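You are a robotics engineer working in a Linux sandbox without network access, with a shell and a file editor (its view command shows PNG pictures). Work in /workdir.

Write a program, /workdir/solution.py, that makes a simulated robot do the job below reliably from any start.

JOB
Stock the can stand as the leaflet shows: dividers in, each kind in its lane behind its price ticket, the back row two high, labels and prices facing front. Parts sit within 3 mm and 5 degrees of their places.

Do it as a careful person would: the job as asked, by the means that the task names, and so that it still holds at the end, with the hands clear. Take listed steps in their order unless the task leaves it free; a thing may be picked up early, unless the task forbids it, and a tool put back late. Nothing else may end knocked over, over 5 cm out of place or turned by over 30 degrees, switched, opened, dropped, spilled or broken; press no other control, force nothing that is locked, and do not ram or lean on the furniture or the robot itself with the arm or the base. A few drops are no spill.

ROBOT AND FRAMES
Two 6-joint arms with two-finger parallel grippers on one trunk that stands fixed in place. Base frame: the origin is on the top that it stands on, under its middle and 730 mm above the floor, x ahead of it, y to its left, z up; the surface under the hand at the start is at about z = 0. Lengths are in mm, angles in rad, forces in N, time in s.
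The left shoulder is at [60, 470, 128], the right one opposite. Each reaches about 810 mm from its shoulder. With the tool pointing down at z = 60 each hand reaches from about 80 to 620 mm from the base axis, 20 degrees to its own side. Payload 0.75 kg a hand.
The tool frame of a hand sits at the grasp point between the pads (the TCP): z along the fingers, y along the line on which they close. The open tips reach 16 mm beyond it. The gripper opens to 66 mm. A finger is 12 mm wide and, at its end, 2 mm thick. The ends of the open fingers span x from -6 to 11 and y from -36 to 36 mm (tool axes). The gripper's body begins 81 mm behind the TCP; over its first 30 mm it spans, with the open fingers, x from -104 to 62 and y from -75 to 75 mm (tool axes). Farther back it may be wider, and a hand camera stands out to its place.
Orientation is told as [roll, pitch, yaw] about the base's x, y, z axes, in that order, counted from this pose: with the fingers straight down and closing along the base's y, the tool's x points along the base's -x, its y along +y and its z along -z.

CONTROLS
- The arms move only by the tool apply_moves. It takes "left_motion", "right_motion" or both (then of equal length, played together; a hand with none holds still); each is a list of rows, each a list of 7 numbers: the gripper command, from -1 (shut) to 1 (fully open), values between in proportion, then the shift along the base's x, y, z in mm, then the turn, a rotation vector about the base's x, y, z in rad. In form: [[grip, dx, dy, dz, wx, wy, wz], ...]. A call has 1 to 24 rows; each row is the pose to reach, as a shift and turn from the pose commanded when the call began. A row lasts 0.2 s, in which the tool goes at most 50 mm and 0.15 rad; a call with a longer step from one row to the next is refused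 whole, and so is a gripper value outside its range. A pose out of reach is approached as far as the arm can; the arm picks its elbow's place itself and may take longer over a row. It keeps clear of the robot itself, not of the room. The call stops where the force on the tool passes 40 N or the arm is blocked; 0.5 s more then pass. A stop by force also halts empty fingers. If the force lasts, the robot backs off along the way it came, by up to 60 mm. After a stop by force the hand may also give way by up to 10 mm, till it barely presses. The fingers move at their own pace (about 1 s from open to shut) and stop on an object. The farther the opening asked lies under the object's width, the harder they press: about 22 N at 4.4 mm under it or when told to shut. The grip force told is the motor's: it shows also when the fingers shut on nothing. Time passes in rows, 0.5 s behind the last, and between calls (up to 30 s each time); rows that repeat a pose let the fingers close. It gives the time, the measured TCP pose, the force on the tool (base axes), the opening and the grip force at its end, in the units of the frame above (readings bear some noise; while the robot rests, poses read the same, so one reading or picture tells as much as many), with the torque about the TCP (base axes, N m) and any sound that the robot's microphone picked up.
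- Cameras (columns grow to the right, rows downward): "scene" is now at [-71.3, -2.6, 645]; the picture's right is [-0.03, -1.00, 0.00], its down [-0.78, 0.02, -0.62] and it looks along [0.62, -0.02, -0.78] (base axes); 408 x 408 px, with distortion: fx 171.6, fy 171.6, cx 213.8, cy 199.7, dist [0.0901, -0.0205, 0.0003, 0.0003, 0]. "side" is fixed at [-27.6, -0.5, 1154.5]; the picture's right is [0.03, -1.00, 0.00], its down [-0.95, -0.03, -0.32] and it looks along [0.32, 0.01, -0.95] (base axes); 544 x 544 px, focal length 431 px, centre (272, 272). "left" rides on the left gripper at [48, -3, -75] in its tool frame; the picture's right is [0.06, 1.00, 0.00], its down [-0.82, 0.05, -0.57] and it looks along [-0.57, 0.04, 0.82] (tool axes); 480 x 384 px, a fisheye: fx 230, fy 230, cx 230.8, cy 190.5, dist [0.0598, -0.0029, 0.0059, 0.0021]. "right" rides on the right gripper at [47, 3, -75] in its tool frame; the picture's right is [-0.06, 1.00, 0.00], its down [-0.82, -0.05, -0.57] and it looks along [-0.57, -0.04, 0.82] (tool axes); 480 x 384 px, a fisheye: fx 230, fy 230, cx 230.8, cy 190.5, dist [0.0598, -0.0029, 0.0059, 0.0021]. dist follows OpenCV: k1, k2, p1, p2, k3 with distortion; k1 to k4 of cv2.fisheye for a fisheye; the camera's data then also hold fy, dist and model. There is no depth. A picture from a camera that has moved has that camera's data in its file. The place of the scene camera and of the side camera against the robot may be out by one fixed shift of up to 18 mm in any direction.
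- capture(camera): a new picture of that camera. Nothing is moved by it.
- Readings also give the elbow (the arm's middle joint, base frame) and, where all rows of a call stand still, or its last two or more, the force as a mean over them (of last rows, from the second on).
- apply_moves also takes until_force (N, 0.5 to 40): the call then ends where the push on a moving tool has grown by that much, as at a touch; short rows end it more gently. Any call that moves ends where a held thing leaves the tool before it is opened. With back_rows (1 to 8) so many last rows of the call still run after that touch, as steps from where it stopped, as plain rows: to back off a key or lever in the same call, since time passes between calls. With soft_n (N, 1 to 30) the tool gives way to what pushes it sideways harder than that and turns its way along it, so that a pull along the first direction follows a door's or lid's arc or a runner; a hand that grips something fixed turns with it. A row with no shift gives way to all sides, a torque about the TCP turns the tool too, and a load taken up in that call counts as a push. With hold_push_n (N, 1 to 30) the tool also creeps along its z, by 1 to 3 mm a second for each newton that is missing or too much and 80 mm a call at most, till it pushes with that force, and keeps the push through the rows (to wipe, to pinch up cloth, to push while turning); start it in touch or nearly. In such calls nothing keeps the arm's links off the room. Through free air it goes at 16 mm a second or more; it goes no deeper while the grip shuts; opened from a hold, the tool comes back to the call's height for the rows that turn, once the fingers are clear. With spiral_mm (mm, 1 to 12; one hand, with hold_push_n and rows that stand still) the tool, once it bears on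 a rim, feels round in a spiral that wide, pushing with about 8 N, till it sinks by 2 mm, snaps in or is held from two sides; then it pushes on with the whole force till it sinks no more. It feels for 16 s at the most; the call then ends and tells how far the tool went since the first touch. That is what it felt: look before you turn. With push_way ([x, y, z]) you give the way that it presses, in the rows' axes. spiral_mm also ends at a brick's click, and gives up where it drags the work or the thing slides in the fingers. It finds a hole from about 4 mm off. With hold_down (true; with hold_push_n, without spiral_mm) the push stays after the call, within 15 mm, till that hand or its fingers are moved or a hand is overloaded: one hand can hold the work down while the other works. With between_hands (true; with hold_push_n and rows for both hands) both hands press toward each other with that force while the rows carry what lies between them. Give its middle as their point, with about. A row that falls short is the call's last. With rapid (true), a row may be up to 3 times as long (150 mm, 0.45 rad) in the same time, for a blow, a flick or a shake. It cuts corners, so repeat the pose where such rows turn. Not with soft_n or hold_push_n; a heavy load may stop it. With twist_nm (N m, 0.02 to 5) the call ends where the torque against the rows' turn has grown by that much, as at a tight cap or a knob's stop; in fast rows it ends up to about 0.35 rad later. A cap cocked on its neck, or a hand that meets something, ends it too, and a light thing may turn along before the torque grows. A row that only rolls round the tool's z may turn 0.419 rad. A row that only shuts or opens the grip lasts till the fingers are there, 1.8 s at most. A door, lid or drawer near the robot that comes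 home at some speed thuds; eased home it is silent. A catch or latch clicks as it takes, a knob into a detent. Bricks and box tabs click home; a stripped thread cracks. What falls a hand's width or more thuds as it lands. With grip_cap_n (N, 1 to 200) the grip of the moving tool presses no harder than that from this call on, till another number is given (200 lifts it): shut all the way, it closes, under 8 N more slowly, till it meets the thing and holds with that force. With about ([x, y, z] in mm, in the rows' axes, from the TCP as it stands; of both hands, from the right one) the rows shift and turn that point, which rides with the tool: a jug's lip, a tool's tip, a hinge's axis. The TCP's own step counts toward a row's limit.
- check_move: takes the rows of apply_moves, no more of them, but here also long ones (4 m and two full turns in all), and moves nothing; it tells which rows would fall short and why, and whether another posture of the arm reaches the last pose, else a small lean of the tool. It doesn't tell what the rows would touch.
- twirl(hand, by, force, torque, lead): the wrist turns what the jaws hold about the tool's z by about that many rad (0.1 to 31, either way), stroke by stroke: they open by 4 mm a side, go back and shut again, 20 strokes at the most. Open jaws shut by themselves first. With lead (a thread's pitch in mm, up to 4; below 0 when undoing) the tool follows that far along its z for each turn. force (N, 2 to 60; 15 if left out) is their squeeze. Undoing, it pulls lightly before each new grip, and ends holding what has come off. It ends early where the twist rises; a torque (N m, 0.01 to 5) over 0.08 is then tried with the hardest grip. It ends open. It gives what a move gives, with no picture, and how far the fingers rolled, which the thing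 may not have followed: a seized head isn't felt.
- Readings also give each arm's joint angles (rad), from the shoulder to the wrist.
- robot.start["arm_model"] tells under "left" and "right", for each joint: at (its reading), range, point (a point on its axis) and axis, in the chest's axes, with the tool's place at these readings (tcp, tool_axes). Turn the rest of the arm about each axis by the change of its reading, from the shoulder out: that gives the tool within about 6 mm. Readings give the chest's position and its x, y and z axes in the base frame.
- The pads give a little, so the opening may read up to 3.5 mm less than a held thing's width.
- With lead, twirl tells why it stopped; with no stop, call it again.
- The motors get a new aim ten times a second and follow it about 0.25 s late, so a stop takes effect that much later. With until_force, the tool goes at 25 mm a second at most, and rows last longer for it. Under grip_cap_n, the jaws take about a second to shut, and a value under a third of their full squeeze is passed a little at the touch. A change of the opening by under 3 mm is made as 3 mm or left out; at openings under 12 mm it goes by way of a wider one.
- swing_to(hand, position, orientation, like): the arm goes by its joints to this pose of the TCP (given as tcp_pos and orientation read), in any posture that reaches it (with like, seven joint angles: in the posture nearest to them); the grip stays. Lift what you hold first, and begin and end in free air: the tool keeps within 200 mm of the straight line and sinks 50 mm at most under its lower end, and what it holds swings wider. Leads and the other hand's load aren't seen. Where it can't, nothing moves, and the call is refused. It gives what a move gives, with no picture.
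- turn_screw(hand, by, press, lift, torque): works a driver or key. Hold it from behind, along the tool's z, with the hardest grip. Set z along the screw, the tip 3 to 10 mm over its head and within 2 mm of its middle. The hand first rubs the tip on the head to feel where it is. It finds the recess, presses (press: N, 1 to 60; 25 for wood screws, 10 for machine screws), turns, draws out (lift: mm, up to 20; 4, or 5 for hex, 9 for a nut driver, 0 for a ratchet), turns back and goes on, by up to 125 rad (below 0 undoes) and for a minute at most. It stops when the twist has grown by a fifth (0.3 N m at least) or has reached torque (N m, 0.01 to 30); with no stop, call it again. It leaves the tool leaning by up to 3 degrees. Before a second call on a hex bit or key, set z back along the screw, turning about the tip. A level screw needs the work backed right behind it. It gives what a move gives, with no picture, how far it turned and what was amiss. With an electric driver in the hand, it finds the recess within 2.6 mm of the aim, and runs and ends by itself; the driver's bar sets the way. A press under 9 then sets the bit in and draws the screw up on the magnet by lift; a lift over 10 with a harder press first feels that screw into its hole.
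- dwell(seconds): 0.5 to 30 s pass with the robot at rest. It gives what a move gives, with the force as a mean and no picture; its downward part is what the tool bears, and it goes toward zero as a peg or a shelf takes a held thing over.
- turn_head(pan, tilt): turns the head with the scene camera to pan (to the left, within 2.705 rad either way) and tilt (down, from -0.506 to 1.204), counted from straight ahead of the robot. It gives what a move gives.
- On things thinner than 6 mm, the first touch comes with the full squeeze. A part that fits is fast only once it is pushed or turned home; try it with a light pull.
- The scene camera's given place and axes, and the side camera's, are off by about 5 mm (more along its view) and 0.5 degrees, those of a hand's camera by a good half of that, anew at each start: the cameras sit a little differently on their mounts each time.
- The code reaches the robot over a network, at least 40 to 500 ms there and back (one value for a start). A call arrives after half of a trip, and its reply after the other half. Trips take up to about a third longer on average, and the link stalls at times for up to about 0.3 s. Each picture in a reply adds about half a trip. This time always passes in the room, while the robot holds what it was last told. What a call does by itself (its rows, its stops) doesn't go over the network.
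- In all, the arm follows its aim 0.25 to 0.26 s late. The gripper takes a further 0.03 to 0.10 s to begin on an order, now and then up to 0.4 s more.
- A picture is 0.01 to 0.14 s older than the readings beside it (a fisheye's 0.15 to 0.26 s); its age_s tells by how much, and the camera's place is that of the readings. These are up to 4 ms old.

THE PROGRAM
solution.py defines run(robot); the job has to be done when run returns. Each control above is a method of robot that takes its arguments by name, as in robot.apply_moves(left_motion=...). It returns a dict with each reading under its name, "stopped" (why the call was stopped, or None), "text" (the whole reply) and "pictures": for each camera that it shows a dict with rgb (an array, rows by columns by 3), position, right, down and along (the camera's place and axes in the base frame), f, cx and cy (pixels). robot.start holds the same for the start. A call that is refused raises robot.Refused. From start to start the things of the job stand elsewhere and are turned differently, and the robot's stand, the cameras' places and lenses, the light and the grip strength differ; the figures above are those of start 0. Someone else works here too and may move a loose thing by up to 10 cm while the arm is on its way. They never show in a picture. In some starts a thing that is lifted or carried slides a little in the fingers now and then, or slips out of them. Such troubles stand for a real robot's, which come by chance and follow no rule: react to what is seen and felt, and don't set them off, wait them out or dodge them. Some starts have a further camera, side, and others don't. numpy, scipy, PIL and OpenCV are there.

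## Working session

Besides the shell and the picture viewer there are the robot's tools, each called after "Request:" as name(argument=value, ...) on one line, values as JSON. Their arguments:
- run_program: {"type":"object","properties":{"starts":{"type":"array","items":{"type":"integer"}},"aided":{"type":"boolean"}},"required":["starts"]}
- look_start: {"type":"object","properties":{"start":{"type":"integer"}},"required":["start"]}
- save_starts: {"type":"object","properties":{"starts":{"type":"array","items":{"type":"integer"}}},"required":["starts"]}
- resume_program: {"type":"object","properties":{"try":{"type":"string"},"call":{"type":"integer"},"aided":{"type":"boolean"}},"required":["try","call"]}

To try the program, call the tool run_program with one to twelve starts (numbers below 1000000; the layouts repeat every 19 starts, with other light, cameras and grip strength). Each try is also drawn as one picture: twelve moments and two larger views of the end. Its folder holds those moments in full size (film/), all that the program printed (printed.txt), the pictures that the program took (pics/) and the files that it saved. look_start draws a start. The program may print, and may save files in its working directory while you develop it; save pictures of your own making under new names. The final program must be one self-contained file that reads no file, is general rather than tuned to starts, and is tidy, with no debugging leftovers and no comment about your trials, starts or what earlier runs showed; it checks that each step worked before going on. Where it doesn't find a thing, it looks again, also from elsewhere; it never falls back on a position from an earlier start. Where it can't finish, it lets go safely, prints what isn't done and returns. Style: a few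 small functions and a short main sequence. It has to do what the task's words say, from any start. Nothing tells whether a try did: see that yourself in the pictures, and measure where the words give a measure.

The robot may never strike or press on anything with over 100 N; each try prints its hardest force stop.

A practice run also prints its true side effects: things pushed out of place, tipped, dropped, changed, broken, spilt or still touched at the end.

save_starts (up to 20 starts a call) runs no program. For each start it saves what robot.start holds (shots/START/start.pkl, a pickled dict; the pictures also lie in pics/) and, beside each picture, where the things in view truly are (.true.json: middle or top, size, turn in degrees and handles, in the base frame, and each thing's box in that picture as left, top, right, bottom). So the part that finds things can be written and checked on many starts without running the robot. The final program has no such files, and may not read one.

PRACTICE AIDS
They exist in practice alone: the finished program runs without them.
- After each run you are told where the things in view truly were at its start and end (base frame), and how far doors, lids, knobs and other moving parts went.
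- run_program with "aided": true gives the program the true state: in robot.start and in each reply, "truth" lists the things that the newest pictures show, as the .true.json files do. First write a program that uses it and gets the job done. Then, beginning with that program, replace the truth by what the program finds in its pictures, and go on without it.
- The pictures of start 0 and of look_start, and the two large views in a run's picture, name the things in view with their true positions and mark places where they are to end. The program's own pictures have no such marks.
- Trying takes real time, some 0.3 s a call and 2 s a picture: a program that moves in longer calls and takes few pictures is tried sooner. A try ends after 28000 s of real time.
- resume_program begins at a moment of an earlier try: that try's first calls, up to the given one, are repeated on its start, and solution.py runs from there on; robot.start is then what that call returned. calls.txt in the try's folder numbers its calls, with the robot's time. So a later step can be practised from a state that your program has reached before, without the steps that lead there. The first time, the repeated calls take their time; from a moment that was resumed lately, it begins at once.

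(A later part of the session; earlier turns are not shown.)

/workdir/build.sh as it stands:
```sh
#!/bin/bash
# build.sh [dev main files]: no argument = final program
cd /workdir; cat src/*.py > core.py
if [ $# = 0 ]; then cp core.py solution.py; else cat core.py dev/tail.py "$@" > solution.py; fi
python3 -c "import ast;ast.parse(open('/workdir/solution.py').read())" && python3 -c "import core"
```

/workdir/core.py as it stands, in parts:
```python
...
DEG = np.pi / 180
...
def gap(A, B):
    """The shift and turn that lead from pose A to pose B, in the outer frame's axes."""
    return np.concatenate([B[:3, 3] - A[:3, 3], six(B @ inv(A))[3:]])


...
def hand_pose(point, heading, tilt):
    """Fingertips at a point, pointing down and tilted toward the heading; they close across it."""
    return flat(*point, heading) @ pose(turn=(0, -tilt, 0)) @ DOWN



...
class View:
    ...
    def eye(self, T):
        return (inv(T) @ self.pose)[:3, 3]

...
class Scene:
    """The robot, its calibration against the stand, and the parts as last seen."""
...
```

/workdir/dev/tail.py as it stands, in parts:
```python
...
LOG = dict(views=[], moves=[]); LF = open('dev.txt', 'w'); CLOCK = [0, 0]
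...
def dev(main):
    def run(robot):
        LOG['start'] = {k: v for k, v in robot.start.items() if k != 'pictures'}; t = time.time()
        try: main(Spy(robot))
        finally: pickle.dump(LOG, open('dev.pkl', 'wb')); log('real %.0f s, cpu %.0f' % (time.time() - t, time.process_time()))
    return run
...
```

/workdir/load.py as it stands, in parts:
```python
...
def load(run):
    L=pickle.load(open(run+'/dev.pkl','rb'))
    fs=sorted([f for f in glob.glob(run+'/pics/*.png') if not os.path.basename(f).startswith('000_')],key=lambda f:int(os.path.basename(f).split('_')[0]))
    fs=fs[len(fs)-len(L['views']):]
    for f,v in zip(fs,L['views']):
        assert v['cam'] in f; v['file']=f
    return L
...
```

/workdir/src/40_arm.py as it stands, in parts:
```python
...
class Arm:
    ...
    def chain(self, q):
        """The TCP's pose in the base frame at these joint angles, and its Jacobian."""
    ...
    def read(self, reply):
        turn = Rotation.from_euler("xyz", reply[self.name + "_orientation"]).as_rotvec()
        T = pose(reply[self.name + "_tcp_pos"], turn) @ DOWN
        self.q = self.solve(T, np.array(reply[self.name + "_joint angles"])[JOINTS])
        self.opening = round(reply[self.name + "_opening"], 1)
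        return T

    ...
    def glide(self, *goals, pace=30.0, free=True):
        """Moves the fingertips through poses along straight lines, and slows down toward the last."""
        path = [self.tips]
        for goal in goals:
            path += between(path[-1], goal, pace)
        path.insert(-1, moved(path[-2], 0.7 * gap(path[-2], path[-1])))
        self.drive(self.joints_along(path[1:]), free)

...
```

```bash
cd /workdir && for s in 1 0; do echo == $s; tail -22 runs/011_start$s/dev.txt | cut -c1-170; done; echo; tail -32 runs/011_start7/dev.txt | cut -c1-170
```

```text
== 1
[90 186s]  sight white divider True sup 0.86 amt 91 tint [23 39] pose [92.1 -0.3  7.1 -0.1 -0.3 -0. ] step [-0.8  0.5 -0.6  0.1  0.1  0.2] TRUE [388. -30.  53.] yaw 0 til
[90 186s] TAKE
[91 188s]   glide right [100.8  -0.2 109.1] miss [ 0.3  0.9 -3.6 -0.2  0.3  0.2] op 65.9 F [-6.5, -9.2, -2.2]
[92 188s] look right sure sup 0.84 amt 463 bias [-0.2  0.3  0.3 -0.1 -0.1  0. ] jump [ 0.2  0.2 -0.1  0.2 -0.1  0.1]
[92 188s]  sight white divider True sup 0.94 amt 115 tint [44 44] pose [90.9 -0.2  6.8  0.2 -0.3 -0.1] step [-1.2  0.2 -0.2  0.3  0.  -0.1] TRUE [388. -30.  53.] yaw 0 ti
[94 194s]   dip -3.2 did [ 0.2  0.2  6.1  0.4 -0.2 -0. ] at [102.6   1.  111.8] Fz -4.0
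[95 195s]   nudge [-3.  -1.4] did [-1.9  0.7  2.5  0.5  0.5 -0.1] at [100.6   1.7 114.3] Fz -2.3
[96 196s]   dip 5.4 did [ -1.2  -1.1 -11.5  -1.    0.8  -0.1] at [ 99.4   0.6 102.8] Fz -1.6
[97 198s]   dip -6.0 did [ 0.2  0.6  7.8  0.6 -0.4 -0. ] at [ 99.6   1.2 110.6] Fz -3.1
[98 200s]   glide right [99.6 -0.4 73.9] miss [-1.4 -3.1 -2.3 -0.2  0.3  0.1] op 17.6 F [1.3, 0.9, 3.4]
[99 201s]   nudge [1.4 3.1] did [ 1.5  0.8 -1.4  0.1 -0.4 -0. ] at [99.7 -2.7 70.2] Fz 0.9
[100 202s]   nudge [-0.1  2.3] did [ 0.3  4.7 -0.6  1.3 -0.1 -0.2] at [100.1   2.   69.6] Fz 2.5
[101 204s]   nudge [-0.4 -2.4] did [-1.  -2.8 -1.2 -0.9  0.1  0.3] at [99.1 -0.8 68.4] Fz 1.6
[102 205s]   dip -2.5 did [-0.4 -1.3  4.4 -0.1 -0.1 -0. ] at [98.7 -2.1 72.8] Fz -3.4
[103 206s]   nudge [1.  1.7] did [ 0.8  1.7  0.9  0.6 -0.2 -0. ] at [99.5 -0.4 73.7] Fz -3.0
[104 208s]   dip 2.8 did [ 0.7  1.5 -2.1  0.3 -0.1  0. ] at [100.1   1.2  71.6] Fz 2.2
[105 209s]   nudge [-0.5 -1.6] did [-0.9 -2.4 -2.3 -0.6  0.2 -0.4] at [99.2 -1.2 69.3] Fz 0.2
[106 210s]   nudge [0.4 0.8] did [-0.2  0.7 -1.   0.   0.2  0.4] at [99.  -0.5 68.3] Fz 0.7
[107 212s]   dip -2.6 did [ 0.9  1.3  4.6  0.4 -0.3 -0.1] at [99.9  0.8 72.9] Fz -4.2
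[108 213s]   nudge [-0.3 -1.2] did [-0.7 -1.6  2.4 -0.2  0.1 -0.1] at [99.2 -0.8 75.3] Fz -3.1
[108 213s] TROUBLE the right hand does not get to where it is sent
[108 213s] real 242 s, cpu 49
== 0
[92 170s] PLAN white divider right head 0 tilt 50 from [92.6 68.8  9.2 -0.1] to [ 91.5 -68.2   8.    0. ]
[93 174s]   glide left [-51.4 389.5 260. ] miss [ 1.7 -1.  11.2 -1.5  0.3  0.4] op 66.1 F [3.5, -3.3, 2.2]
[94 178s]   glide right [ 41.5  23.9 128.2] miss [ -1.4  -0.5 -13.3  -1.3   0.4  -0.1] op 66.1 F [-5.5, -11.4, -2.7]
[95 178s] look right sure sup 0.83 amt 765 bias [-0.2 -0.   0.3 -0.  -0.1 -0. ] jump [ 0.7 -0.1 -0.8  0.2 -0.3  0.1]
[95 178s]  sight white divider True sup 0.75 amt 100 tint [45 45] pose [92.2 69.2  9.5  0.7 -0.1  0.3] step [-0.5  0.4  0.3  0.8 -0.1  0.4] TRUE [388.  38.  53.] yaw 0 ti
[95 178s] TAKE
[96 180s]   glide right [101.1  68.4 111.5] miss [ 0.5 -1.1 -3.8 -0.7 -0.   0.7] op 66.1 F [-0.4, 0.5, 2.5]
[97 180s] look right sure sup 0.64 amt 392 bias [-0.4 -0.1  0.5 -0.1 -0.1 -0.1] jump [ 0.6  0.  -0.2  0.  -0.1  0.2]
[97 180s]  sight white divider True sup 0.91 amt 63 tint [39 39] pose [92.2 69.2  9.5  0.5 -0.1 -0. ] step [ 0.   0.  -0.  -0.3  0.  -0.3] TRUE [388.  38.  53.] yaw 0 til
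[99 185s]   dip -6.9 did [ 0.2  1.5  9.4  0.8 -0.3  0. ] at [101.8  68.5 114. ] Fz -4.4
[100 186s]   glide right [101.1  68.7  76.5] miss [ 0.4 -2.1 -0.4 -0.2 -0.1  0.1] op 18.2 F [-0.1, 0.2, 2.9]
[101 188s]   dip 2.6 did [ 0.   0.1 -0.4  0.2 -0.1 -0.1] at [101.5  66.7  75.7] Fz 3.3
[102 189s]   dip 2.2 did [-0.5 -1.2 -5.5 -0.5  0.2 -0. ] at [101.   65.5  70.2] Fz 0.7
[103 190s]   dip -3.3 did [ 0.1  0.6  3.4  0.2 -0.2  0. ] at [101.1  66.1  73.6] Fz -4.8
[104 191s]   nudge [-0.   2.5] did [-0.2  2.   2.3  1.1  0.2 -0.5] at [100.9  68.2  76. ] Fz -2.7
[105 192s]   dip 2.5 did [-0.4  1.3  0.1  0.4 -0.1  0.2] at [100.5  69.5  76.1] Fz 2.3
[106 193s]   dip 2.6 did [-0.1 -0.7 -5.  -0.6  0.1  0. ] at [100.4  68.8  71.1] Fz 2.0
[107 195s]   dip -2.4 did [-0.5 -0.1 -0.5 -0.5  0.2  0.4] at [99.9 68.7 70.6] Fz -3.6
[108 196s]   dip -2.9 did [ 0.3  0.7  4.3  0.6 -0.2 -0.2] at [100.3  69.4  74.9] Fz -4.8
[109 197s]   nudge [ 0.8 -0.8] did [ 0.1 -1.3  0.8 -0.3  0.   0. ] at [100.3  68.2  75.8] Fz -4.3
[109 197s] TROUBLE the right hand does not get to where it is sent
[109 197s] real 249 s, cpu 53

[206 315s]   nudge [-0.3  0.2] did [-2.6  1.6 -2.   0.3  0.6  0.3] at [82.2 69.6 62.4  0.1  0.8  0.2] Fz -4.0
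[207 316s]   nudge [ 2.2 -1.4] did [ 3.2 -2.6  1.  -0.5 -0.6 -0.1] at [85.4 67.  63.4 -0.4  0.3  0.1] Fz 1.4
[208 317s]   nudge [-0.9  1.2] did [-0.6  0.9 -1.6  0.4  0.1 -0.4] at [84.8 67.9 61.8 -0.   0.4 -0.3] Fz 2.9
[209 318s]   dip -1.8 did [-0.8  0.9 -0.2  0.1  0.2  0.1] at [84.  68.8 61.6  0.1  0.6 -0.3] Fz -4.9
[210 319s]   dip -2.0 did [-0.6  0.2  0.4  0.1  0.1 -0. ] at [83.4 69.  62.   0.1  0.7 -0.3] Fz -3.2
[211 320s]   dip -1.6 did [ 0.4 -0.1  0.6 -0.1 -0.1  0. ] at [83.8 68.9 62.6  0.   0.6 -0.3] Fz -3.2
[212 321s]   nudge [ 0.6 -0.7] did [ 0.3 -1.3  1.8 -0.4 -0.1  0.3] at [84.1 67.6 64.4 -0.3  0.5 -0. ] Fz -5.0
[213 322s]   nudge [0.4 0.6] did [ 1.1  0.5  0.7  0.1 -0.2  0.1] at [85.2 68.  65.1 -0.3  0.3  0.1] Fz -3.7
[214 323s]   dip 8.5 did [ 1.1  0.5 -3.8  0.3 -0.1 -0.1] at [86.3 68.5 61.3  0.   0.2  0. ] Fz 5.7
[215 324s]   dip 4.7 did [ 0.1 -0.1 -0.1  0.  -0.1 -0. ] at [86.4 68.4 61.2  0.   0.  -0. ] Fz 8.0
[216 328s]   wiggle [0.  1.8] did [ 1.6 -1.4  0.1 -0.1 -0.5 -0.1] at [88.  67.  61.3 -0.1 -0.4 -0.2] Fz 2.6
[216 328s] ENTER white divider False
[217 330s]   glide left [ 93.7  67.8 171.7] miss [ 0.3 -3.4  5.2 -0.7 -0.4 -0.2] op 5.0 F [-2.5, 8.0, -5.9]
[218 330s] look left sure sup 0.83 amt 414 bias [ 0.3 -0.2  0.6 -0.   0.   0. ] jump [-0.  -0.1 -0.3  0.   0.   0. ]
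[218 330s]  hold sup 0.41 amt 69 op 5.0 step [ 0.1  0.3  0.  -0.1  0.1  0. ] pose [ 85.1  64.2 112.8  -0.6  -0.3  -0.1] TRUE [381. -17. 158.] yaw -1 tilt 3 z 113.0
[218 330s] WATCH
[219 330s] look right sure sup 0.80 amt 565 bias [ 0.  -0.1 -0.   0.   0.   0. ] jump [ 0.  -0.  -0.3 -0.   0.   0. ]
[219 330s]  hold sup 0.69 amt 86 op 5.0 step [-0.8 -0.  -0.5  0.  -0.1  0. ] pose [ 85.5  64.3 113.6  -0.6  -0.4  -0.1] TRUE [381. -17. 159.] yaw -1 tilt 3 z 113.0
[220 333s]   glide left [ 93.4  67.6 131.6] miss [ 0.4  1.1  1.2  0.  -0.1 -0.2] op 5.0 F [5.6, -12.9, 2.4]
[221 333s] look left sure sup 0.80 amt 401 bias [ 0.   0.   0.4  0.  -0.  -0. ] jump [-0.1 -0.2 -0.1 -0.1 -0.1  0. ]
[221 333s]  hold sup 0.42 amt 67 op 5.0 step [-0.   0.1  0.1 -0.2 -0.   0. ] pose [85.1 69.  69.6  0.1 -0.3 -0.1] TRUE [381. -12. 114.] yaw -1 tilt 3 z 69.0
[222 335s]   dip 6.0 did [-0.8  2.6 -8.7  0.8  0.5  0.3] at [84.4 71.7 60.9  0.8  0.2  0.3] Fz 1.3
[223 336s]   dip -2.7 did [ 0.6  0.2  0.5  0.  -0.2 -0.1] at [85.  71.9 61.4  0.9 -0.   0.1] Fz -0.4
[224 337s]   glide left [ 93.4  67.7 126.6] miss [ 0.5  0.5 -0.3  0.  -0.1  0.3] op 5.0 F [0.4, -1.1, -3.7]
[225 338s]   nudge [-0.6 -0.5] did [-0.9 -3.   2.7 -0.5  0.2 -0.4] at [84.1 65.7 65.9 -0.5  0.2 -0.1] Fz -6.1
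[226 339s]   dip 2.3 did [-0.2 -1.6 -1.3 -0.2  0.  -0.4] at [83.9 64.1 64.6 -0.7  0.2 -0.6] Fz 1.6
[227 340s]   glide left [ 93.4  67.7 126.6] miss [-0.   2.1 -1.8  0.6 -0.1  0.2] op 5.0 F [-4.2, 7.3, 0.4]
[228 342s]   dip -1.8 did [-1.3  1.5  0.   0.3  0.3  0.1] at [83.3 72.5 61.8  0.9  0.2  0.3] Fz -2.7
[229 343s]   glide left [ 93.4  67.7 126.6] miss [ 0.5 -2.4  4.3 -0.7 -0.1  0.1] op 5.0 F [-3.3, 6.3, -3.8]
[230 344s]   dip 4.3 did [ 0.8 -2.6 -3.  -0.3 -0.1 -0.1] at [86.  62.5 64.9 -1.  -0.3  0. ] Fz 3.9
[230 344s] TROUBLE the left hand does not get to where it is sent
[230 344s] real 371 s, cpu 62
```

```bash
cd /workdir && grep -h -E "found|ENTER|TEXT" runs/011_start14/dev.txt | cut -c1-120; grep -c found runs/011_start*/dev.txt;  grep -h -E "ENTER|TEXT" runs/011_start{0,1,7}/dev.txt | cut -c1-120
```

```text
[44 60s]  found white divider 0.80 [ 58.4 188.9   6.9   4.4]
[44 60s]  found white divider 0.78 [ 54.3 245.1   7.    4.7]
[44 60s]  found white divider 0.77 [ 56.9 216.6   6.9   4.2]
[44 60s]  found yellow can 0.71 [ -23.3 -342.     4.2   54. ]
[44 60s]  found yellow can 0.69 [ -23.2 -425.7    4.4   35. ]
[44 60s]  found blue can 0.68 [112.2 360.7   5.6 -52. ]
[44 60s]  found red can 0.67 [-54.4 370.2   5.4  13. ]
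[44 60s]  found red can 0.66 [ 29.2 365.5   5.7  -2. ]
[44 60s]  found yellow can 0.64 [ 143.6 -341.8    4.9  -12. ]
[44 60s]  found blue can 0.64 [117.  444.4   5.7 -52. ]
[44 60s]  found red can 0.63 [ 34.  449.4   5.1 -14. ]
[44 60s]  found blue can 0.62 [-49.8 453.9   4.8  29. ]
[44 60s]  found yellow ticket 0.59 [  21.5 -206.7    7.   -17.9]
[44 60s]  found red ticket 0.56 [ 136.7 -243.5    7.1  -18. ]
[44 60s]  found green can 0.56 [  60.  -342.1    4.6  -28. ]
[44 60s]  found green can 0.54 [ 143.2 -425.4    4.8  -51. ]
[44 60s]  found green can 0.48 [  60.1 -425.5    4.8  -24. ]
[44 60s]  found blue ticket 0.46 [  99.2 -231.1    5.6  -22.3]
[75 130s] ENTER white divider True
[121 198s] ENTER white divider True
[164 258s] ENTER white divider True
[206 315s] ENTER white divider True
[250 380s] ENTER blue ticket True
[289 434s] ENTER yellow ticket True
[324 488s] ENTER red ticket True
runs/011_start0/dev.txt:19
runs/011_start1/dev.txt:19
runs/011_start14/dev.txt:18
runs/011_start7/dev.txt:19
[81 150s] ENTER white divider True
[76 157s] ENTER white divider True
[71 128s] ENTER white divider True
[118 197s] ENTER white divider True
[165 265s] ENTER white divider False
[185 290s] ENTER white divider False
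[196 304s] ENTER white divider False
[216 328s] ENTER white divider False
```

```bash
cd /workdir && cat > dev/e4.py <<'E'
def main(robot):
    scene = Scene(robot); arm = scene.right; R = LOG['raw'] = []
    def rec(tag, r, aim=None):
        arm.read(r); R.append(dict(tag=tag, t=r['clock'], pos=r['right_tcp_pos'], ori=r['right_orientation'], j=r['right_joint angles'], q=arm.q, F=r['right_contact_force'], aim=aim))
    arm.glide(hand_pose((390, -30, 215), 0, 20 * DEG))
    rec('glide', robot.last)
    for i in range(3): rec('dwell', robot.dwell(seconds=0.5))
    for i in range(4): rec('zero', robot.apply_moves(right_motion=[[1, 0, 0, 0, 0, 0, 0]]))
    rec('dwell', robot.dwell(seconds=5.0))
    aim = arm.q + arm.lag
    def step(tag, d, rows=1):
        nonlocal aim
        g = gap(arm.chain(aim)[0], arm.chain(aim + d)[0]); aim = aim + d
        rec(tag, robot.apply_moves(right_motion=[[1, *map(float, g)]] * rows), aim)
    e = np.eye(6) / 1000
    for j, size, seq in (1, 8, [1] * 6 + [0, 0] + [-1] * 9 + [0, 0] + [1] * 3), (4, 3, [1] * 5 + [0] + [-1] * 7 + [0] + [1] * 2), (3, 3, [1] * 5 + [0] + [-1] * 7 + [0] + [1] * 2), (0, 2, [1] * 6 + [0] + [-1] * 8 + [0] + [1] * 2):
        for s in seq: step('j%d %+d' % (j, s * size), e[j] * s * size)
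run = dev(main)
E
./build.sh dev/e4.py
```

```text
(no output)
```

Request:
run_program(starts=[7], aided=true)

```text
start 7: the program ran to its end; ended at 79 s after 81 calls; force stops 0; side effects: none; picture: runs/012_start7/film.png
truly, at the start (base frame, mm): divider middle [383.0, 159.0, 52.0], turned -85.0 degrees; divider middle [385.0, 131.0, 52.0], turned -85.0 degrees; divider middle [388.0, 103.0, 52.0], turned -85.0 degrees; blue price ticket middle [302.0, -333.0, 27.0], turned -91.0 degrees; yellow price ticket middle [222.0, -332.0, 27.0], turned -91.0 degrees; red price ticket middle [342.0, -334.0, 27.0], turned -91.0 degrees; green price ticket middle [262.0, -333.0, 27.0], turned -91.0 degrees; herring can middle [269.0, 358.0, 48.0], turned -51.0 degrees; pineapple can middle [255.0, -505.0, 48.0], turned -56.0 degrees; tomato paste can middle [359.0, 282.0, 48.0], turned -83.0 degrees; baked beans can middle [338.0, -505.0, 48.0], turned -113.0 degrees; herring can middle [442.0, 290.0, 48.0], turned -134.0 degrees; pineapple can middle [420.0, -421.0, 48.0], turned -102.0 degrees; tomato paste can middle [352.0, 365.0, 48.0], turned -95.0 degrees; baked beans can middle [421.0, -504.0, 48.0], turned -140.0 degrees; herring can middle [434.0, 373.0, 48.0], turned -134.0 degrees
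truly, at the end (base frame, mm): divider middle [383.0, 159.0, 52.0], turned -85.0 degrees; divider middle [385.0, 131.0, 52.0], turned -85.0 degrees; divider middle [388.0, 103.0, 52.0], turned -85.0 degrees; blue price ticket middle [302.0, -333.0, 27.0], turned -91.0 degrees; yellow price ticket middle [222.0, -332.0, 27.0], turned -91.0 degrees; red price ticket middle [342.0, -334.0, 27.0], turned -91.0 degrees; green price ticket middle [262.0, -333.0, 27.0], turned -91.0 degrees; herring can middle [269.0, 358.0, 48.0], turned -51.0 degrees; pineapple can middle [255.0, -505.0, 48.0], turned -56.0 degrees; tomato paste can middle [359.0, 282.0, 48.0], turned -83.0 degrees; baked beans can middle [338.0, -505.0, 48.0], turned -113.0 degrees; herring can middle [442.0, 290.0, 48.0], turned -134.0 degrees; pineapple can middle [420.0, -421.0, 48.0], turned -102.0 degrees; tomato paste can middle [352.0, 365.0, 48.0], turned -95.0 degrees; baked beans can middle [421.0, -504.0, 48.0], turned -140.0 degrees; herring can middle [434.0, 373.0, 48.0], turned -134.0 degrees
```

```bash
cd /workdir && cat > t12.py <<'E'
import pickle,sys,numpy as np
np.set_printoptions(suppress=True,linewidth=200,formatter={'float':lambda x:'%5.1f'%x})
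R=pickle.load(open(sys.argv[1]+'/dev.pkl','rb'))['raw']
r0=R[0]
for r in R:
    print('%-7s %5.1f'%(r['tag'],r['t']),np.array(r['pos'])-r0['pos'],'j',((np.array(r['j'])-r0['j'])[[0,1,3,4,5,6]]*1000).round().astype(int),'q',(r['q']-r0['q'])*1000)
E
python3 t12.py runs/012_start7
```

```text
glide     3.3 [  0.0   0.0   0.0] j [0 0 0 0 0 0] q [  0.0   0.0   0.0   0.0   0.0   0.0]
dwell     4.4 [ -0.1   0.1  -0.1] j [0 0 0 0 0 0] q [  0.8  -2.2   4.6  -1.4  -3.8  -0.5]
dwell     5.6 [ -0.1   0.2  -0.2] j [0 0 0 0 0 0] q [  0.9  -1.8   4.2  -1.4  -3.8  -0.4]
dwell     6.8 [ -0.1   0.3  -0.3] j [0 0 0 0 0 0] q [  1.0  -1.3   3.9  -1.4  -3.8  -0.3]
zero      7.6 [ -0.1   0.4  -0.4] j [ 0  0  0  0 -2  0] q [  1.1  -0.9   3.5  -1.5  -3.8  -0.2]
zero      8.5 [ -0.2   0.5  -0.5] j [ 0  0  0  0 -2  0] q [  1.3  -0.9   3.7  -1.5  -4.0   0.2]
zero      9.4 [ -0.1   0.5  -0.5] j [ 0  0  0  0 -2  0] q [  1.2  -0.5   3.1  -1.5  -3.8  -0.1]
zero     10.2 [ -0.1   0.6  -0.6] j [ 0  1  0  0 -2  0] q [  1.3  -0.1   2.7  -1.5  -3.8   0.0]
dwell    15.9 [ -0.2   1.0  -1.1] j [ 2  1  0  0 -2  0] q [  1.8   0.6   3.1  -1.4  -5.0  -0.1]
j1 +8    16.8 [  0.0   1.0  -3.3] j [ 2  5  2  0 -4  2] q [  1.8   2.7   6.8  -2.5  -6.9   0.6]
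j1 +8    17.6 [  0.3   1.8  -4.8] j [ 2  7  5 -1 -9  2] q [  2.0   5.2   7.6  -2.1 -10.5  -0.1]
j1 +8    18.6 [  0.1   1.7 -12.7] j [ 2 15 10 -1 -6  6] q [  2.6  16.9  12.1  -3.2  -7.5   4.9]
j1 +8    19.5 [  0.2   1.8 -15.8] j [ 2 22 10 -1 -4  6] q [  2.4  22.7  11.6  -2.9  -5.8   5.2]
j1 +8    20.4 [  0.6   2.5 -17.6] j [ 2 26 12 -1 -9  6] q [  2.3  24.8  14.0  -2.5 -10.7   4.6]
j1 +8    21.2 [  0.9   2.8 -26.0] j [ 2 40 14 -1 -9  6] q [  2.2  39.0  15.7  -2.8  -9.1   4.0]
j1 +0    22.1 [  1.0   2.9 -26.0] j [ 2 40 14 -1 -7  6] q [  2.1  37.8  18.1  -2.7 -11.8   6.2]
j1 +0    23.0 [  1.0   3.0 -26.0] j [ 2 40 12 -1 -7  6] q [  2.2  38.4  17.1  -2.7 -11.3   6.2]
j1 -8    23.8 [  0.8   2.6 -23.5] j [ 2 40  3 -1  1  4] q [  2.2  38.5   8.3  -2.9  -3.1   3.5]
j1 -8    24.7 [  1.4   3.2 -22.5] j [ 2 40  2 -1  0  2] q [  2.1  39.7   3.4  -3.9  -3.7   2.5]
j1 -8    25.6 [  1.5   3.4 -25.1] j [ 2 40 10 -1 -9  2] q [  1.5  38.8  13.3  -2.0 -11.8   0.9]
j1 -8    26.4 [  1.3   3.0 -20.5] j [ 2 40 -5 -1  3  2] q [  2.2  41.6  -7.0  -4.3   4.9   1.9]
j1 -8    27.3 [  1.6   3.0 -20.0] j [ 2 40 -5 -3  3  2] q [  1.9  39.6  -4.7  -4.8   1.8   1.8]
j1 -8    28.2 [  1.9   3.4 -19.7] j [ 2 38 -2 -3 -2  2] q [  1.9  36.2   1.0  -5.0  -5.6   1.7]
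j1 -8    29.1 [  1.6   3.2 -17.2] j [ 2 33 -2 -3 -2  2] q [  2.2  32.6  -0.8  -5.1  -4.0   0.5]
j1 -8    29.9 [  0.9   2.7 -11.3] j [ 2 22 -2 -3 -2  2] q [  2.7  22.4  -1.9  -4.6  -3.0   1.6]
j1 -8    30.8 [  0.6   1.6  -5.7] j [ 2 12 -2 -1 -2  2] q [  1.8  11.5  -1.0  -3.6  -2.6   0.8]
j1 +0    31.7 [  0.6   1.4  -5.4] j [ 2 10  0 -1 -2  2] q [  2.2   9.4   2.3  -5.3  -4.7   1.4]
j1 +0    32.6 [  0.5   1.4  -5.2] j [ 2 10  0 -1 -2  2] q [  2.4   9.3   1.7  -5.3  -4.0   1.4]
j1 +8    33.5 [  0.2   1.3  -4.4] j [ 2 10 -4 -1  1  2] q [  2.2  10.5  -3.6  -3.7   0.9   0.0]
j1 +8    34.4 [  0.7   1.7  -5.9] j [ 2  8  3 -1 -6  2] q [  1.9   8.0   6.4  -3.9  -9.3   1.1]
j1 +8    35.3 [  0.8   0.9  -8.2] j [ 2  8 10 -5 -7  6] q [  2.4   8.6  13.2  -7.8 -10.2   4.5]
j4 +3    36.2 [  0.1   1.0  -5.4] j [ 2  8  2 -3  0  4] q [  2.5   9.9   0.9  -5.1  -0.4   3.3]
j4 +3    37.0 [  0.1   1.0  -5.4] j [ 2  8  2 -3  0  4] q [  2.5   9.9   0.9  -5.1  -0.4   3.3]
j4 +3    37.9 [ -0.1   0.4  -7.3] j [ 2  8  7 -1  0  4] q [  1.6   8.9   8.3  -2.9  -2.4   3.4]
j4 +3    38.8 [ -0.9  -1.0  -5.4] j [ 2 10  0 -1 12  0] q [  1.5   8.2   2.5  -3.1   9.0  -0.6]
j4 +3    39.6 [ -0.9  -1.0  -5.2] j [ 2  8  0 -1 12  0] q [  1.5   8.5   1.3  -3.1   9.8  -0.9]
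j4 +0    40.5 [ -0.9  -1.0  -5.2] j [ 2  8  0 -1 12  0] q [  1.5   8.9   0.6  -3.2  10.4  -0.0]
j4 -3    41.4 [ -1.1  -1.0  -4.3] j [ 2 10 -4 -1 14  0] q [  1.9   9.6  -3.7  -3.4  14.0  -0.8]
j4 -3    42.2 [ -0.2  -0.1  -4.3] j [ 2  8 -4 -3  8  0] q [  1.8   8.4  -0.6  -4.7   5.2  -0.2]
j4 -3    43.1 [ -0.1  -0.1  -4.3] j [ 2 10 -4 -3  8  0] q [  1.7   8.8  -1.2  -4.7   5.4  -0.4]
j4 -3    44.0 [ -0.1   0.0  -4.2] j [ 2 10 -4 -3  8  0] q [  1.7   9.5  -2.8  -4.7   6.3  -0.6]
j4 -3    44.9 [  0.5   0.5  -4.3] j [ 2 10 -4 -5  3  0] q [  2.1   9.3  -1.4  -7.2   1.6   1.0]
j4 -3    45.7 [  0.6   0.6  -4.3] j [ 2 10 -4 -5  3  0] q [  2.1  10.2  -3.0  -7.2   2.3   0.8]
j4 -3    46.6 [  1.4   2.2  -6.9] j [  2  10   7  -5 -13   4] q [  1.8   7.6  11.1  -5.4 -16.5   3.3]
j4 +0    47.5 [  1.4   2.2  -6.9] j [  2  10   7  -5 -13   4] q [  1.8   7.6  11.1  -5.4 -16.5   3.3]
j4 +3    48.3 [  0.9   2.4  -7.0] j [  2  10   7  -1 -13   4] q [  2.4   9.5   7.6  -4.4 -12.9   3.4]
j4 +3    49.2 [  0.7   2.3  -7.0] j [  2   8   7  -1 -13   4] q [  2.1   7.9  10.2  -2.9 -14.2   3.5]
j3 +3    50.1 [  0.7   2.3  -7.1] j [  2   8   7  -1 -13   4] q [  2.1   7.8  10.8  -2.9 -14.6   3.6]
j3 +3    50.9 [  0.2   2.4  -7.3] j [  2   8   7   2 -11   4] q [  2.2   6.8  12.8  -0.7 -15.3   4.1]
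j3 +3    51.8 [  0.0   2.4  -7.1] j [  2   8   7   2 -11   4] q [  2.6   6.4  12.8  -0.7 -14.8   4.3]
j3 +3    52.8 [ -0.7   2.8  -8.1] j [  2   8   9   6 -11   4] q [  2.6   8.5  11.3   3.5 -12.7   4.6]
j3 +3    53.6 [ -1.5   3.2  -8.2] j [ 2  8  9 11 -9  4] q [  2.7   8.7  10.4   7.9 -11.5   4.6]
j3 +0    54.5 [ -1.5   3.2  -8.1] j [ 2  8  9 11 -9  4] q [  2.7   8.9   9.8   7.9 -11.0   4.5]
j3 -3    55.4 [ -1.6   3.2  -8.0] j [ 2  8  9 11 -9  4] q [  2.2  10.1   6.8   9.6  -8.4   3.6]
j3 -3    56.2 [ -1.7   3.0  -7.9] j [ 2  8  7 11 -7  4] q [  2.6  11.0   4.9   8.4  -5.7   3.6]
j3 -3    57.1 [ -1.6   2.9  -7.8] j [ 2  8  7  9 -7  4] q [  2.3  10.9   4.7   8.4  -5.5   3.3]
j3 -3    58.0 [ -1.5   2.9  -7.7] j [ 2  8  7  9 -7  2] q [  2.1  11.0   4.2   8.6  -5.4   2.0]
j3 -3    58.9 [  0.2   0.6  -5.7] j [ 2  8  3 -3  0  2] q [  2.1   7.9   5.6  -5.2  -2.8   1.8]
j3 -3    59.8 [  0.2   0.6  -5.7] j [ 2  8  3 -3  0  2] q [  2.1   7.9   5.6  -5.2  -2.8   1.8]
j3 -3    60.7 [  0.4   0.6  -5.6] j [ 2  8  2 -5  0  2] q [  2.3   7.2   6.8  -6.9  -4.4   2.2]
j3 +0    61.5 [  0.4   0.7  -5.5] j [ 2  8  2 -5  0  2] q [  2.4   7.9   5.2  -6.9  -3.5   2.0]
j3 +3    62.4 [  0.5   0.7  -5.4] j [ 2  8  2 -5  0  2] q [  1.8   8.0   4.5  -5.5  -3.4   1.2]
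j3 +3    63.3 [  0.5   0.7  -5.3] j [ 2  8  2 -5 -2  2] q [  1.8   8.2   3.9  -5.5  -3.0   1.1]
j0 +2    64.1 [  0.4   1.0  -5.4] j [ 2  8  2 -5 -2  4] q [  2.7   6.8   7.0  -6.7  -6.4   2.5]
j0 +2    65.0 [ -0.8   1.9  -5.2] j [ 5  8  2 -5 -2  6] q [  5.4   7.5   5.2  -6.8  -5.0   2.8]
j0 +2    65.9 [ -1.2   2.2  -5.3] j [ 5  8  2 -3 -2  6] q [  5.9   7.7   4.8  -5.7  -4.7   4.2]
j0 +2    66.8 [ -1.8   2.7  -5.2] j [ 7  8  0 -3  0  6] q [  7.4   8.7   2.7  -5.9  -3.2   5.3]
j0 +2    67.6 [ -2.6   3.4  -5.1] j [7 8 0 0 0 4] q [  7.7  10.2  -1.1  -1.3  -0.9   3.1]
j0 +2    68.5 [ -3.5   4.0  -5.1] j [9 8 0 0 0 4] q [  9.4   8.7   1.4  -0.6  -2.9   3.3]
j0 +0    69.4 [ -3.6   4.1  -5.0] j [ 9  8  0  0 -2  4] q [  9.7   9.1   0.4  -0.7  -2.2   3.3]
j0 -2    70.2 [ -3.7   4.2  -5.0] j [ 9  8  0  0 -2  4] q [ 10.0   9.4  -0.1  -0.7  -1.9   3.5]
j0 -2    71.1 [ -3.7   4.3  -5.0] j [ 9  8  0  0 -2  2] q [  9.8   8.0   2.2   0.2  -4.4   1.8]
j0 -2    72.0 [ -3.4   4.1  -5.0] j [ 9  8  0  0 -2  6] q [  9.7   9.0   0.7  -1.5  -3.0   3.4]
j0 -2    72.8 [ -3.3   4.0  -5.0] j [ 9  8  0 -1 -2  6] q [  9.5   9.6  -0.2  -1.8  -2.1   5.0]
j0 -2    73.7 [ -2.2   3.6  -5.1] j [ 7  8  0 -1 -4  6] q [  8.2   8.2   3.2  -3.8  -6.3   6.1]
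j0 -2    74.7 [ -1.2   2.8  -5.2] j [ 5  8  0 -1 -4  6] q [  5.8   7.2   5.3  -3.6  -7.8   5.2]
j0 -2    75.6 [  0.5   1.7  -6.1] j [ 2  8  3 -1 -7  6] q [  1.7   6.7   9.0  -2.4 -10.9   4.2]
j0 -2    76.4 [  0.9   1.5  -6.2] j [ 0  8  5 -1 -9  6] q [  0.8   6.8   9.3  -2.2 -11.5   3.5]
j0 +0    77.3 [  1.1   1.3  -6.2] j [ 0  8  5 -1 -9  4] q [  0.3   6.3  10.1  -2.1 -12.0   3.1]
j0 +2    78.2 [  1.1   1.5  -7.7] j [  0   8  10  -1 -11   4] q [  0.5   7.4  13.1  -2.0 -14.2   2.6]
j0 +2    79.0 [  1.2   1.5  -7.7] j [  0   8  10  -1 -11   4] q [  0.3   7.7  12.5  -2.0 -14.0   2.4]
```

```bash
cd /workdir && cat > dev/e5.py <<'E'
def main(robot):
    scene = Scene(robot); arm = scene.right; R = LOG['raw'] = []
    def rec(tag, r):
        arm.read(r); T, J = arm.chain(arm.q)
        R.append(dict(tag=tag, t=r['clock'], pos=r['right_tcp_pos'], ori=r['right_orientation'], j=r['right_joint angles'], q=arm.q, F=r['right_contact_force'], M=r['right_torque'], J=J, text=r['text']))
    arm.glide(hand_pose((390, -30, 215), 0, 20 * DEG))
    rec('glide', robot.last)
    for i in range(2): rec('dwell', robot.dwell(seconds=0.5))
    for k, size, n in (1, 0.2, 12), (1, -0.2, 12), (3, 0.001, 14), (5, 0.001, 14), (2, -0.25, 10):
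        for i in range(n):
            row = [1, 0, 0, 0, 0, 0, 0]; row[1 + k] = size
            rec('%d %+g' % (k, size), robot.apply_moves(right_motion=[row] * 2))
run = dev(main)
E
./build.sh dev/e5.py
```

```text
(no output)
```

Request:
run_program(starts=[7], aided=true)

```text
start 7: the program ran to its end; ended at 72 s after 65 calls; force stops 0; side effects: none; picture: runs/013_start7/film.png
truly, at the start (base frame, mm): divider middle [383.0, 159.0, 52.0], turned -85.0 degrees; divider middle [385.0, 131.0, 52.0], turned -85.0 degrees; divider middle [388.0, 103.0, 52.0], turned -85.0 degrees; blue price ticket middle [302.0, -333.0, 27.0], turned -91.0 degrees; yellow price ticket middle [222.0, -332.0, 27.0], turned -91.0 degrees; red price ticket middle [342.0, -334.0, 27.0], turned -91.0 degrees; green price ticket middle [262.0, -333.0, 27.0], turned -91.0 degrees; herring can middle [269.0, 358.0, 48.0], turned -51.0 degrees; pineapple can middle [255.0, -505.0, 48.0], turned -56.0 degrees; tomato paste can middle [359.0, 282.0, 48.0], turned -83.0 degrees; baked beans can middle [338.0, -505.0, 48.0], turned -113.0 degrees; herring can middle [442.0, 290.0, 48.0], turned -134.0 degrees; pineapple can middle [420.0, -421.0, 48.0], turned -102.0 degrees; tomato paste can middle [352.0, 365.0, 48.0], turned -95.0 degrees; baked beans can middle [421.0, -504.0, 48.0], turned -140.0 degrees; herring can middle [434.0, 373.0, 48.0], turned -134.0 degrees
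truly, at the end (base frame, mm): divider middle [383.0, 159.0, 52.0], turned -85.0 degrees; divider middle [385.0, 131.0, 52.0], turned -85.0 degrees; divider middle [388.0, 103.0, 52.0], turned -85.0 degrees; blue price ticket middle [302.0, -333.0, 27.0], turned -91.0 degrees; yellow price ticket middle [222.0, -332.0, 27.0], turned -91.0 degrees; red price ticket middle [342.0, -334.0, 27.0], turned -91.0 degrees; green price ticket middle [262.0, -333.0, 27.0], turned -91.0 degrees; herring can middle [269.0, 358.0, 48.0], turned -51.0 degrees; pineapple can middle [255.0, -505.0, 48.0], turned -56.0 degrees; tomato paste can middle [359.0, 282.0, 48.0], turned -83.0 degrees; baked beans can middle [338.0, -505.0, 48.0], turned -113.0 degrees; herring can middle [442.0, 290.0, 48.0], turned -134.0 degrees; pineapple can middle [420.0, -421.0, 48.0], turned -102.0 degrees; tomato paste can middle [352.0, 365.0, 48.0], turned -95.0 degrees; baked beans can middle [421.0, -504.0, 48.0], turned -140.0 degrees; herring can middle [434.0, 373.0, 48.0], turned -134.0 degrees
```

```bash
cd /workdir && cat > t12.py <<'E'
import pickle,sys,numpy as np
np.set_printoptions(suppress=True,linewidth=200,formatter={'float':lambda x:'%5.1f'%x})
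R=pickle.load(open(sys.argv[1]+'/dev.pkl','rb'))['raw']
r0=R[0]
for r in R:
    tau=r['J'].T@np.r_[np.array(r['F'])/1000,r['M']]
    print('%-8s'%(r['tag']),np.array(r['pos'])-r0['pos'],'j',((np.array(r['j'])-r0['j'])[[0,1,3,4,5,6]]*1000).round().astype(int),'tau',(tau*10).round().astype(int),'F',np.array(r['F']))
print(R[5]['text'][-600:])
E
python3 t12.py runs/013_start7
```

```text
glide    [  0.0   0.0   0.0] j [0 0 0 0 0 0] tau [-2 -3  2  0  5  0] F [ -0.7  -1.6   0.7]
dwell    [ -0.1   0.1  -0.1] j [0 0 0 0 0 0] tau [-8 -3  6 -2 10  0] F [ -1.3  -4.0   0.2]
dwell    [ -0.1   0.2  -0.2] j [0 0 0 0 0 0] tau [1 0 7 2 9 0] F [ -2.4  -2.9  -0.2]
1 +0.2   [ -0.1   0.3  -0.3] j [0 0 0 0 0 0] tau [-9 -8  4 -3 10  0] F [ -1.4  -4.5   0.9]
1 +0.2   [ -0.1   0.4  -0.4] j [ 0  0  0  0 -2  0] tau [ 0  0  7  1  9 -1] F [ -2.3  -3.2  -0.4]
1 +0.2   [ -0.2   0.5  -0.5] j [ 0  0  0  0 -2  0] tau [-3 -1  4  0  7  0] F [ -1.1  -2.5   0.1]
1 +0.2   [ -0.2   0.5  -0.6] j [ 0  0  0  0 -2  0] tau [-1 -2  6  0  9  0] F [ -2.1  -3.2   0.1]
1 +0.2   [ -0.2   0.6  -0.8] j [ 0  1  0  0 -2  0] tau [-1  1  8  1 10  0] F [ -2.2  -3.4  -0.6]
1 +0.2   [ -0.2   0.7  -0.9] j [ 0  1  0  0 -2  0] tau [-2  3  8  1  8  0] F [ -1.7  -2.8  -0.8]
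1 +0.2   [ -0.2   0.8  -0.9] j [ 2  1  0  0 -2  0] tau [-15  13  28  -2  24   0] F [ -4.5 -11.0  -4.4]
1 +0.2   [ -0.3   0.9  -0.8] j [ 2  1 -2  0 -2  0] tau [-6 17 29  2 23  0] F [ -5.7  -9.8  -5.0]
1 +0.2   [ -0.1   1.3  -0.6] j [ 2  1 -2  0 -2  0] tau [-7 11 25  1 23  0] F [ -5.5  -9.7  -3.8]
1 +0.2   [ -0.1   1.4  -0.5] j [ 2  1 -2  0 -2  0] tau [-6  8 22  1 21  0] F [ -5.0  -8.9  -3.2]
1 +0.2   [ -0.2   1.6  -0.2] j [ 2  3 -5  0 -2  0] tau [-11  16  35   0  31   0] F [ -7.4 -13.7  -5.8]
1 +0.2   [ -0.2   1.7  -0.1] j [ 2  3 -5  0  0  0] tau [-8 25 36  2 27 -1] F [ -6.5 -11.5  -6.8]
1 -0.2   [ -0.2   1.9   0.0] j [ 2  3 -7  0  0  0] tau [-8 13 29  1 25  0] F [ -6.2 -11.0  -4.6]
1 -0.2   [ -0.2   2.0   0.0] j [ 2  3 -7  0  0  0] tau [-8 13 27  1 23  0] F [ -5.6 -10.1  -4.5]
1 -0.2   [ -0.2   2.1   0.0] j [ 2  5 -7  0  0  0] tau [-6  8 24  1 23  0] F [ -5.9 -10.0  -3.6]
1 -0.2   [ -0.2   1.9   0.2] j [ 2  5 -9 -1  0  0] tau [-8 12 23  0 20  0] F [ -4.6  -9.0  -3.9]
1 -0.2   [ -0.1   1.9   0.2] j [ 2  5 -9 -1  0  0] tau [-9  9 24  0 22  0] F [ -5.4 -10.2  -3.9]
1 -0.2   [ -0.1   2.0   0.2] j [  2   5 -11  -1   0   0] tau [-11   6  21  -1  21   0] F [ -4.8  -9.9  -3.0]
1 -0.2   [  0.0   2.0   0.2] j [  2   5 -11  -1   0   0] tau [-2  8 21  2 19  0] F [ -5.4  -8.0  -3.3]
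1 -0.2   [  0.0   2.0   0.1] j [  2   5 -11  -1   0   0] tau [  0 -10  -8  -1  -3   0] F [  1.0   1.4   2.2]
1 -0.2   [  0.0   2.0  -0.1] j [ 2  5 -9 -1  0  0] tau [ 2 -9 -7  0 -3  0] F [  0.6   1.4   1.9]
1 -0.2   [ -0.1   2.3  -0.6] j [ 2  7 -9 -1  0  0] tau [ 1 -9 -5 -1  0  0] F [ -0.1   0.0   1.8]
1 -0.2   [  0.0   2.2  -0.8] j [ 2  7 -9 -1  0  0] tau [-2 -6 -5 -1 -1  0] F [  0.6   0.4   1.3]
1 -0.2   [ -0.2   1.7  -4.5] j [ 2  7  5 -1 -6  0] tau [-2 -8 -5 -1  0  0] F [  0.4   0.1   1.6]
3 +0.001 [ -0.2   1.7  -4.5] j [ 2  7  5 -1 -6  0] tau [-2  5  6  0  4  0] F [ -0.8  -1.7  -1.2]
3 +0.001 [ -0.1   1.7  -4.6] j [ 2  7  5 -1 -6  0] tau [-1  0  1  0  1  0] F [ -0.2  -0.5   0.0]
3 +0.001 [ -0.1   1.7  -4.6] j [ 2  7  5 -1 -6  0] tau [ 3 -2  0  1  1  0] F [ -0.7  -0.2   0.4]
3 +0.001 [  0.0   1.6  -4.6] j [ 2  7  5 -1 -6  0] tau [-1 -2  0 -1  1  0] F [ -0.2  -0.7   0.3]
3 +0.001 [  0.0   1.6  -4.6] j [ 2  7  5 -1 -6  0] tau [-3  2  4  0  3  0] F [ -0.4  -1.4  -0.6]
3 +0.001 [  0.0   1.6  -4.6] j [ 2  7  5 -1 -6  0] tau [-4  3  3 -1  1  0] F [  0.3  -0.9  -0.7]
3 +0.001 [  0.1   1.6  -4.6] j [ 2  7  5 -1 -6  0] tau [-4  2  3 -1  1  0] F [  0.3  -1.0  -0.5]
3 +0.001 [  0.1   1.6  -4.7] j [ 2  7  3 -1 -6  0] tau [ 1 -5 -1  0  3  0] F [ -1.1  -1.2   0.7]
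3 +0.001 [  0.1   1.6  -4.7] j [ 2  7  3 -1 -6  0] tau [-1  0  1  0  0  0] F [  0.0  -0.3  -0.1]
3 +0.001 [ -0.3   2.5  -8.4] j [  2   7  16   4 -16   9] tau [ 10 -12 -24   1 -20   0] F [  4.7   9.5   4.0]
3 +0.001 [ -0.3   2.4  -8.4] j [  2   5  17   4 -16   9] tau [  1  -7 -14   0 -11   0] F [  3.3   4.8   2.4]
3 +0.001 [ -0.2   2.3  -8.4] j [  2   5  17   4 -16   9] tau [  2  -2 -13   0 -14   0] F [  3.8   6.0   1.6]
3 +0.001 [  0.4   3.2  -9.9] j [  2   5  23   4 -27   9] tau [  9 -16 -30  -1 -24   0] F [  6.1  11.1   5.1]
3 +0.001 [  0.4   3.1 -10.0] j [  2   5  24   4 -27   9] tau [  8  -8 -21   0 -19   0] F [  4.5   8.7   3.0]
5 +0.001 [  0.4   3.1 -10.0] j [  2   5  24   4 -27   9] tau [  5  -7 -18  -1 -16   0] F [  4.0   6.9   2.6]
5 +0.001 [  0.3   3.0 -10.0] j [  0   5  24   4 -27   9] tau [  8  -5 -17   1 -16   0] F [  3.7   7.5   2.2]
5 +0.001 [  0.3   3.0 -10.0] j [  0   3  24   4 -27   9] tau [  4  -8 -18  -1 -15   0] F [  4.0   6.6   2.7]
5 +0.001 [  0.3   2.9  -9.9] j [  0   3  26   4 -27   9] tau [  3  -6 -15  -1 -14   0] F [  3.7   6.1   2.3]
5 +0.001 [  0.3   2.9  -9.9] j [  0   3  26   4 -27   9] tau [  3  -7 -15  -1 -13   0] F [  3.4   5.7   2.4]
5 +0.001 [  0.3   2.8  -9.8] j [  0   3  26   4 -27   9] tau [  3  -6 -13   0 -11   0] F [  2.7   4.6   1.9]
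5 +0.001 [  0.3   2.8  -9.8] j [  0   3  26   4 -27   9] tau [  2  -1 -11  -1 -12   0] F [  3.4   5.1   1.1]
5 +0.001 [  0.3   2.7  -9.7] j [  0   3  26   4 -27   9] tau [  3  -3 -12   0 -11   0] F [  2.9   5.0   1.6]
5 +0.001 [  0.2   3.0 -13.7] j [  0   1  42   6 -37   7] tau [ 6  8 -3  2 -9  0] F [  1.6   3.8  -1.2]
5 +0.001 [  0.2   2.9 -13.4] j [  0   1  40   6 -37   7] tau [ 4  6 -2  1 -7  0] F [  1.1   2.7  -1.0]
5 +0.001 [  0.2   2.9 -13.2] j [  0   1  40   6 -37   7] tau [ 3  5 -2  1 -6  0] F [  1.1   2.2  -0.9]
5 +0.001 [  0.4   2.9 -12.8] j [  0   1  40   6 -37   7] tau [ 3  6 -1  1 -5  0] F [  0.8   2.0  -1.0]
5 +0.001 [  0.4   2.8 -12.6] j [  0   1  40   6 -37   7] tau [-2  7 -2 -1 -7  0] F [  2.2   2.4  -1.1]
5 +0.001 [  0.3   2.8 -12.5] j [  0   0  40   6 -37   0] tau [  7  -9 -27  -1 -25   0] F [  6.3  10.8   3.6]
2 -0.25  [  0.3   2.7 -12.5] j [  0   0  42   6 -37   0] tau [  1  -7 -22  -2 -20   0] F [  5.9   8.7   3.0]
2 -0.25  [  0.2   2.7 -13.6] j [  0   0  45   6 -41   0] tau [ 10 -14 -34  -1 -29   0] F [  7.2  13.2   4.9]
2 -0.25  [  0.2   2.6 -13.6] j [  0   0  45   6 -41   0] tau [ 11 -15 -31   0 -26   0] F [  6.2  12.0   4.9]
2 -0.25  [  0.2   2.5 -13.6] j [  0  -2  47   6 -41   0] tau [  9  -7 -26   0 -24   0] F [  6.0  11.3   3.4]
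2 -0.25  [  0.2   2.4 -13.5] j [  0  -2  47   6 -41   0] tau [  9  -8 -27   0 -25   0] F [  6.2  11.5   3.5]
2 -0.25  [  0.4   2.7 -13.7] j [  0  -2  49   7 -44   0] tau [  8 -11 -33  -1 -29   1] F [  7.6  13.3   4.5]
2 -0.25  [  0.4   2.6 -13.9] j [  0  -2  50   7 -44   0] tau [ 10 -15 -33   0 -27   0] F [  6.7  12.4   5.0]
2 -0.25  [  0.4   2.5 -13.9] j [  0  -4  50   7 -44   0] tau [  6 -12 -30  -2 -26   0] F [  6.9  11.5   4.4]
2 -0.25  [  0.4   2.4 -13.9] j [  0  -4  52   7 -46   0] tau [ 11 -11 -27   0 -23   0] F [  5.4  10.9   4.1]
2 -0.25  [  0.3   2.4 -13.8] j [  0  -4  52   7 -46   0] tau [ 11 -12 -25   1 -20   0] F [  4.5   9.7   4.0]
e: 0.0
left_joint angles: [0.002, -0.054, 0.0, 1.456, -0.002, 1.751, 0.002]
left_elbow: [103.0, 470.1, 431.0]
right_tcp_pos: [387.3, -27.5, 216.3]
right_orientation: [-0.026, -0.34, 0.014]
right_contact_force: [-1.1, -2.5, 0.1]
right_torque: [-0.09, 0.16, 0.0]
right_opening: 66.0
right_grip_force: 0.1
right_joint angles: [1.042, 0.634, 0.0, 0.7, -0.304, 1.646, 0.984]
right_elbow: [174.0, -275.1, 334.0]
right joints allow a turn about the tool's z of: [1.92, -4.014]
chest position: [-0.1, 0.1, 127.9]
chest axes: [[1.0, 0.0, 0.0], [0.0, 1.0, 0.0], [0.0, 0.0, 1.0]]
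head pan, tilt: [-0.105, 1.002]
```

```bash
cd /workdir
cat > dev/e4.py <<'E'
def main(robot):
    scene = Scene(robot); arm = scene.right; R = LOG['raw'] = []
    def rec(tag, r, aim=None):
        arm.read(r); R.append(dict(tag=tag, t=r['clock'], pos=r['right_tcp_pos'], ori=r['right_orientation'], j=r['right_joint angles'], q=arm.q, F=r['right_contact_force'], aim=aim))
    arm.glide(hand_pose((390, -30, 215), 0, 20 * DEG))
    rec('glide', robot.last)
    aim = arm.q + arm.lag
    e = np.eye(6) / 1000
    def step(tag, d, n=2):
        nonlocal aim
        A = arm.chain(aim)[0]; aim = aim + d
        seq = [aim - e[1] * 6, aim] * n
        rec(tag, robot.apply_moves(right_motion=[[1, *map(float, gap(A, arm.chain(q)[0]))] for q in seq]), aim)
    step('mid', -e[1] * 12)
    for i in range(3): step('zero', e[1] * 0)
    for j, size, seq in (4, 2, [1] * 7 + [0] + [-1] * 9 + [1] * 2), (3, 2, [1] * 6 + [-1] * 8 + [1] * 2), (2, 3, [1] * 6 + [-1] * 9 + [1] * 3), (1, 6, [1] * 6 + [0] + [-1] * 11 + [0]):
        for s in seq: step('j%d %+d' % (j, s * size), e[j] * s * size)
run = dev(main)
E
./build.sh dev/e4.py
```

```text
(no output)
```

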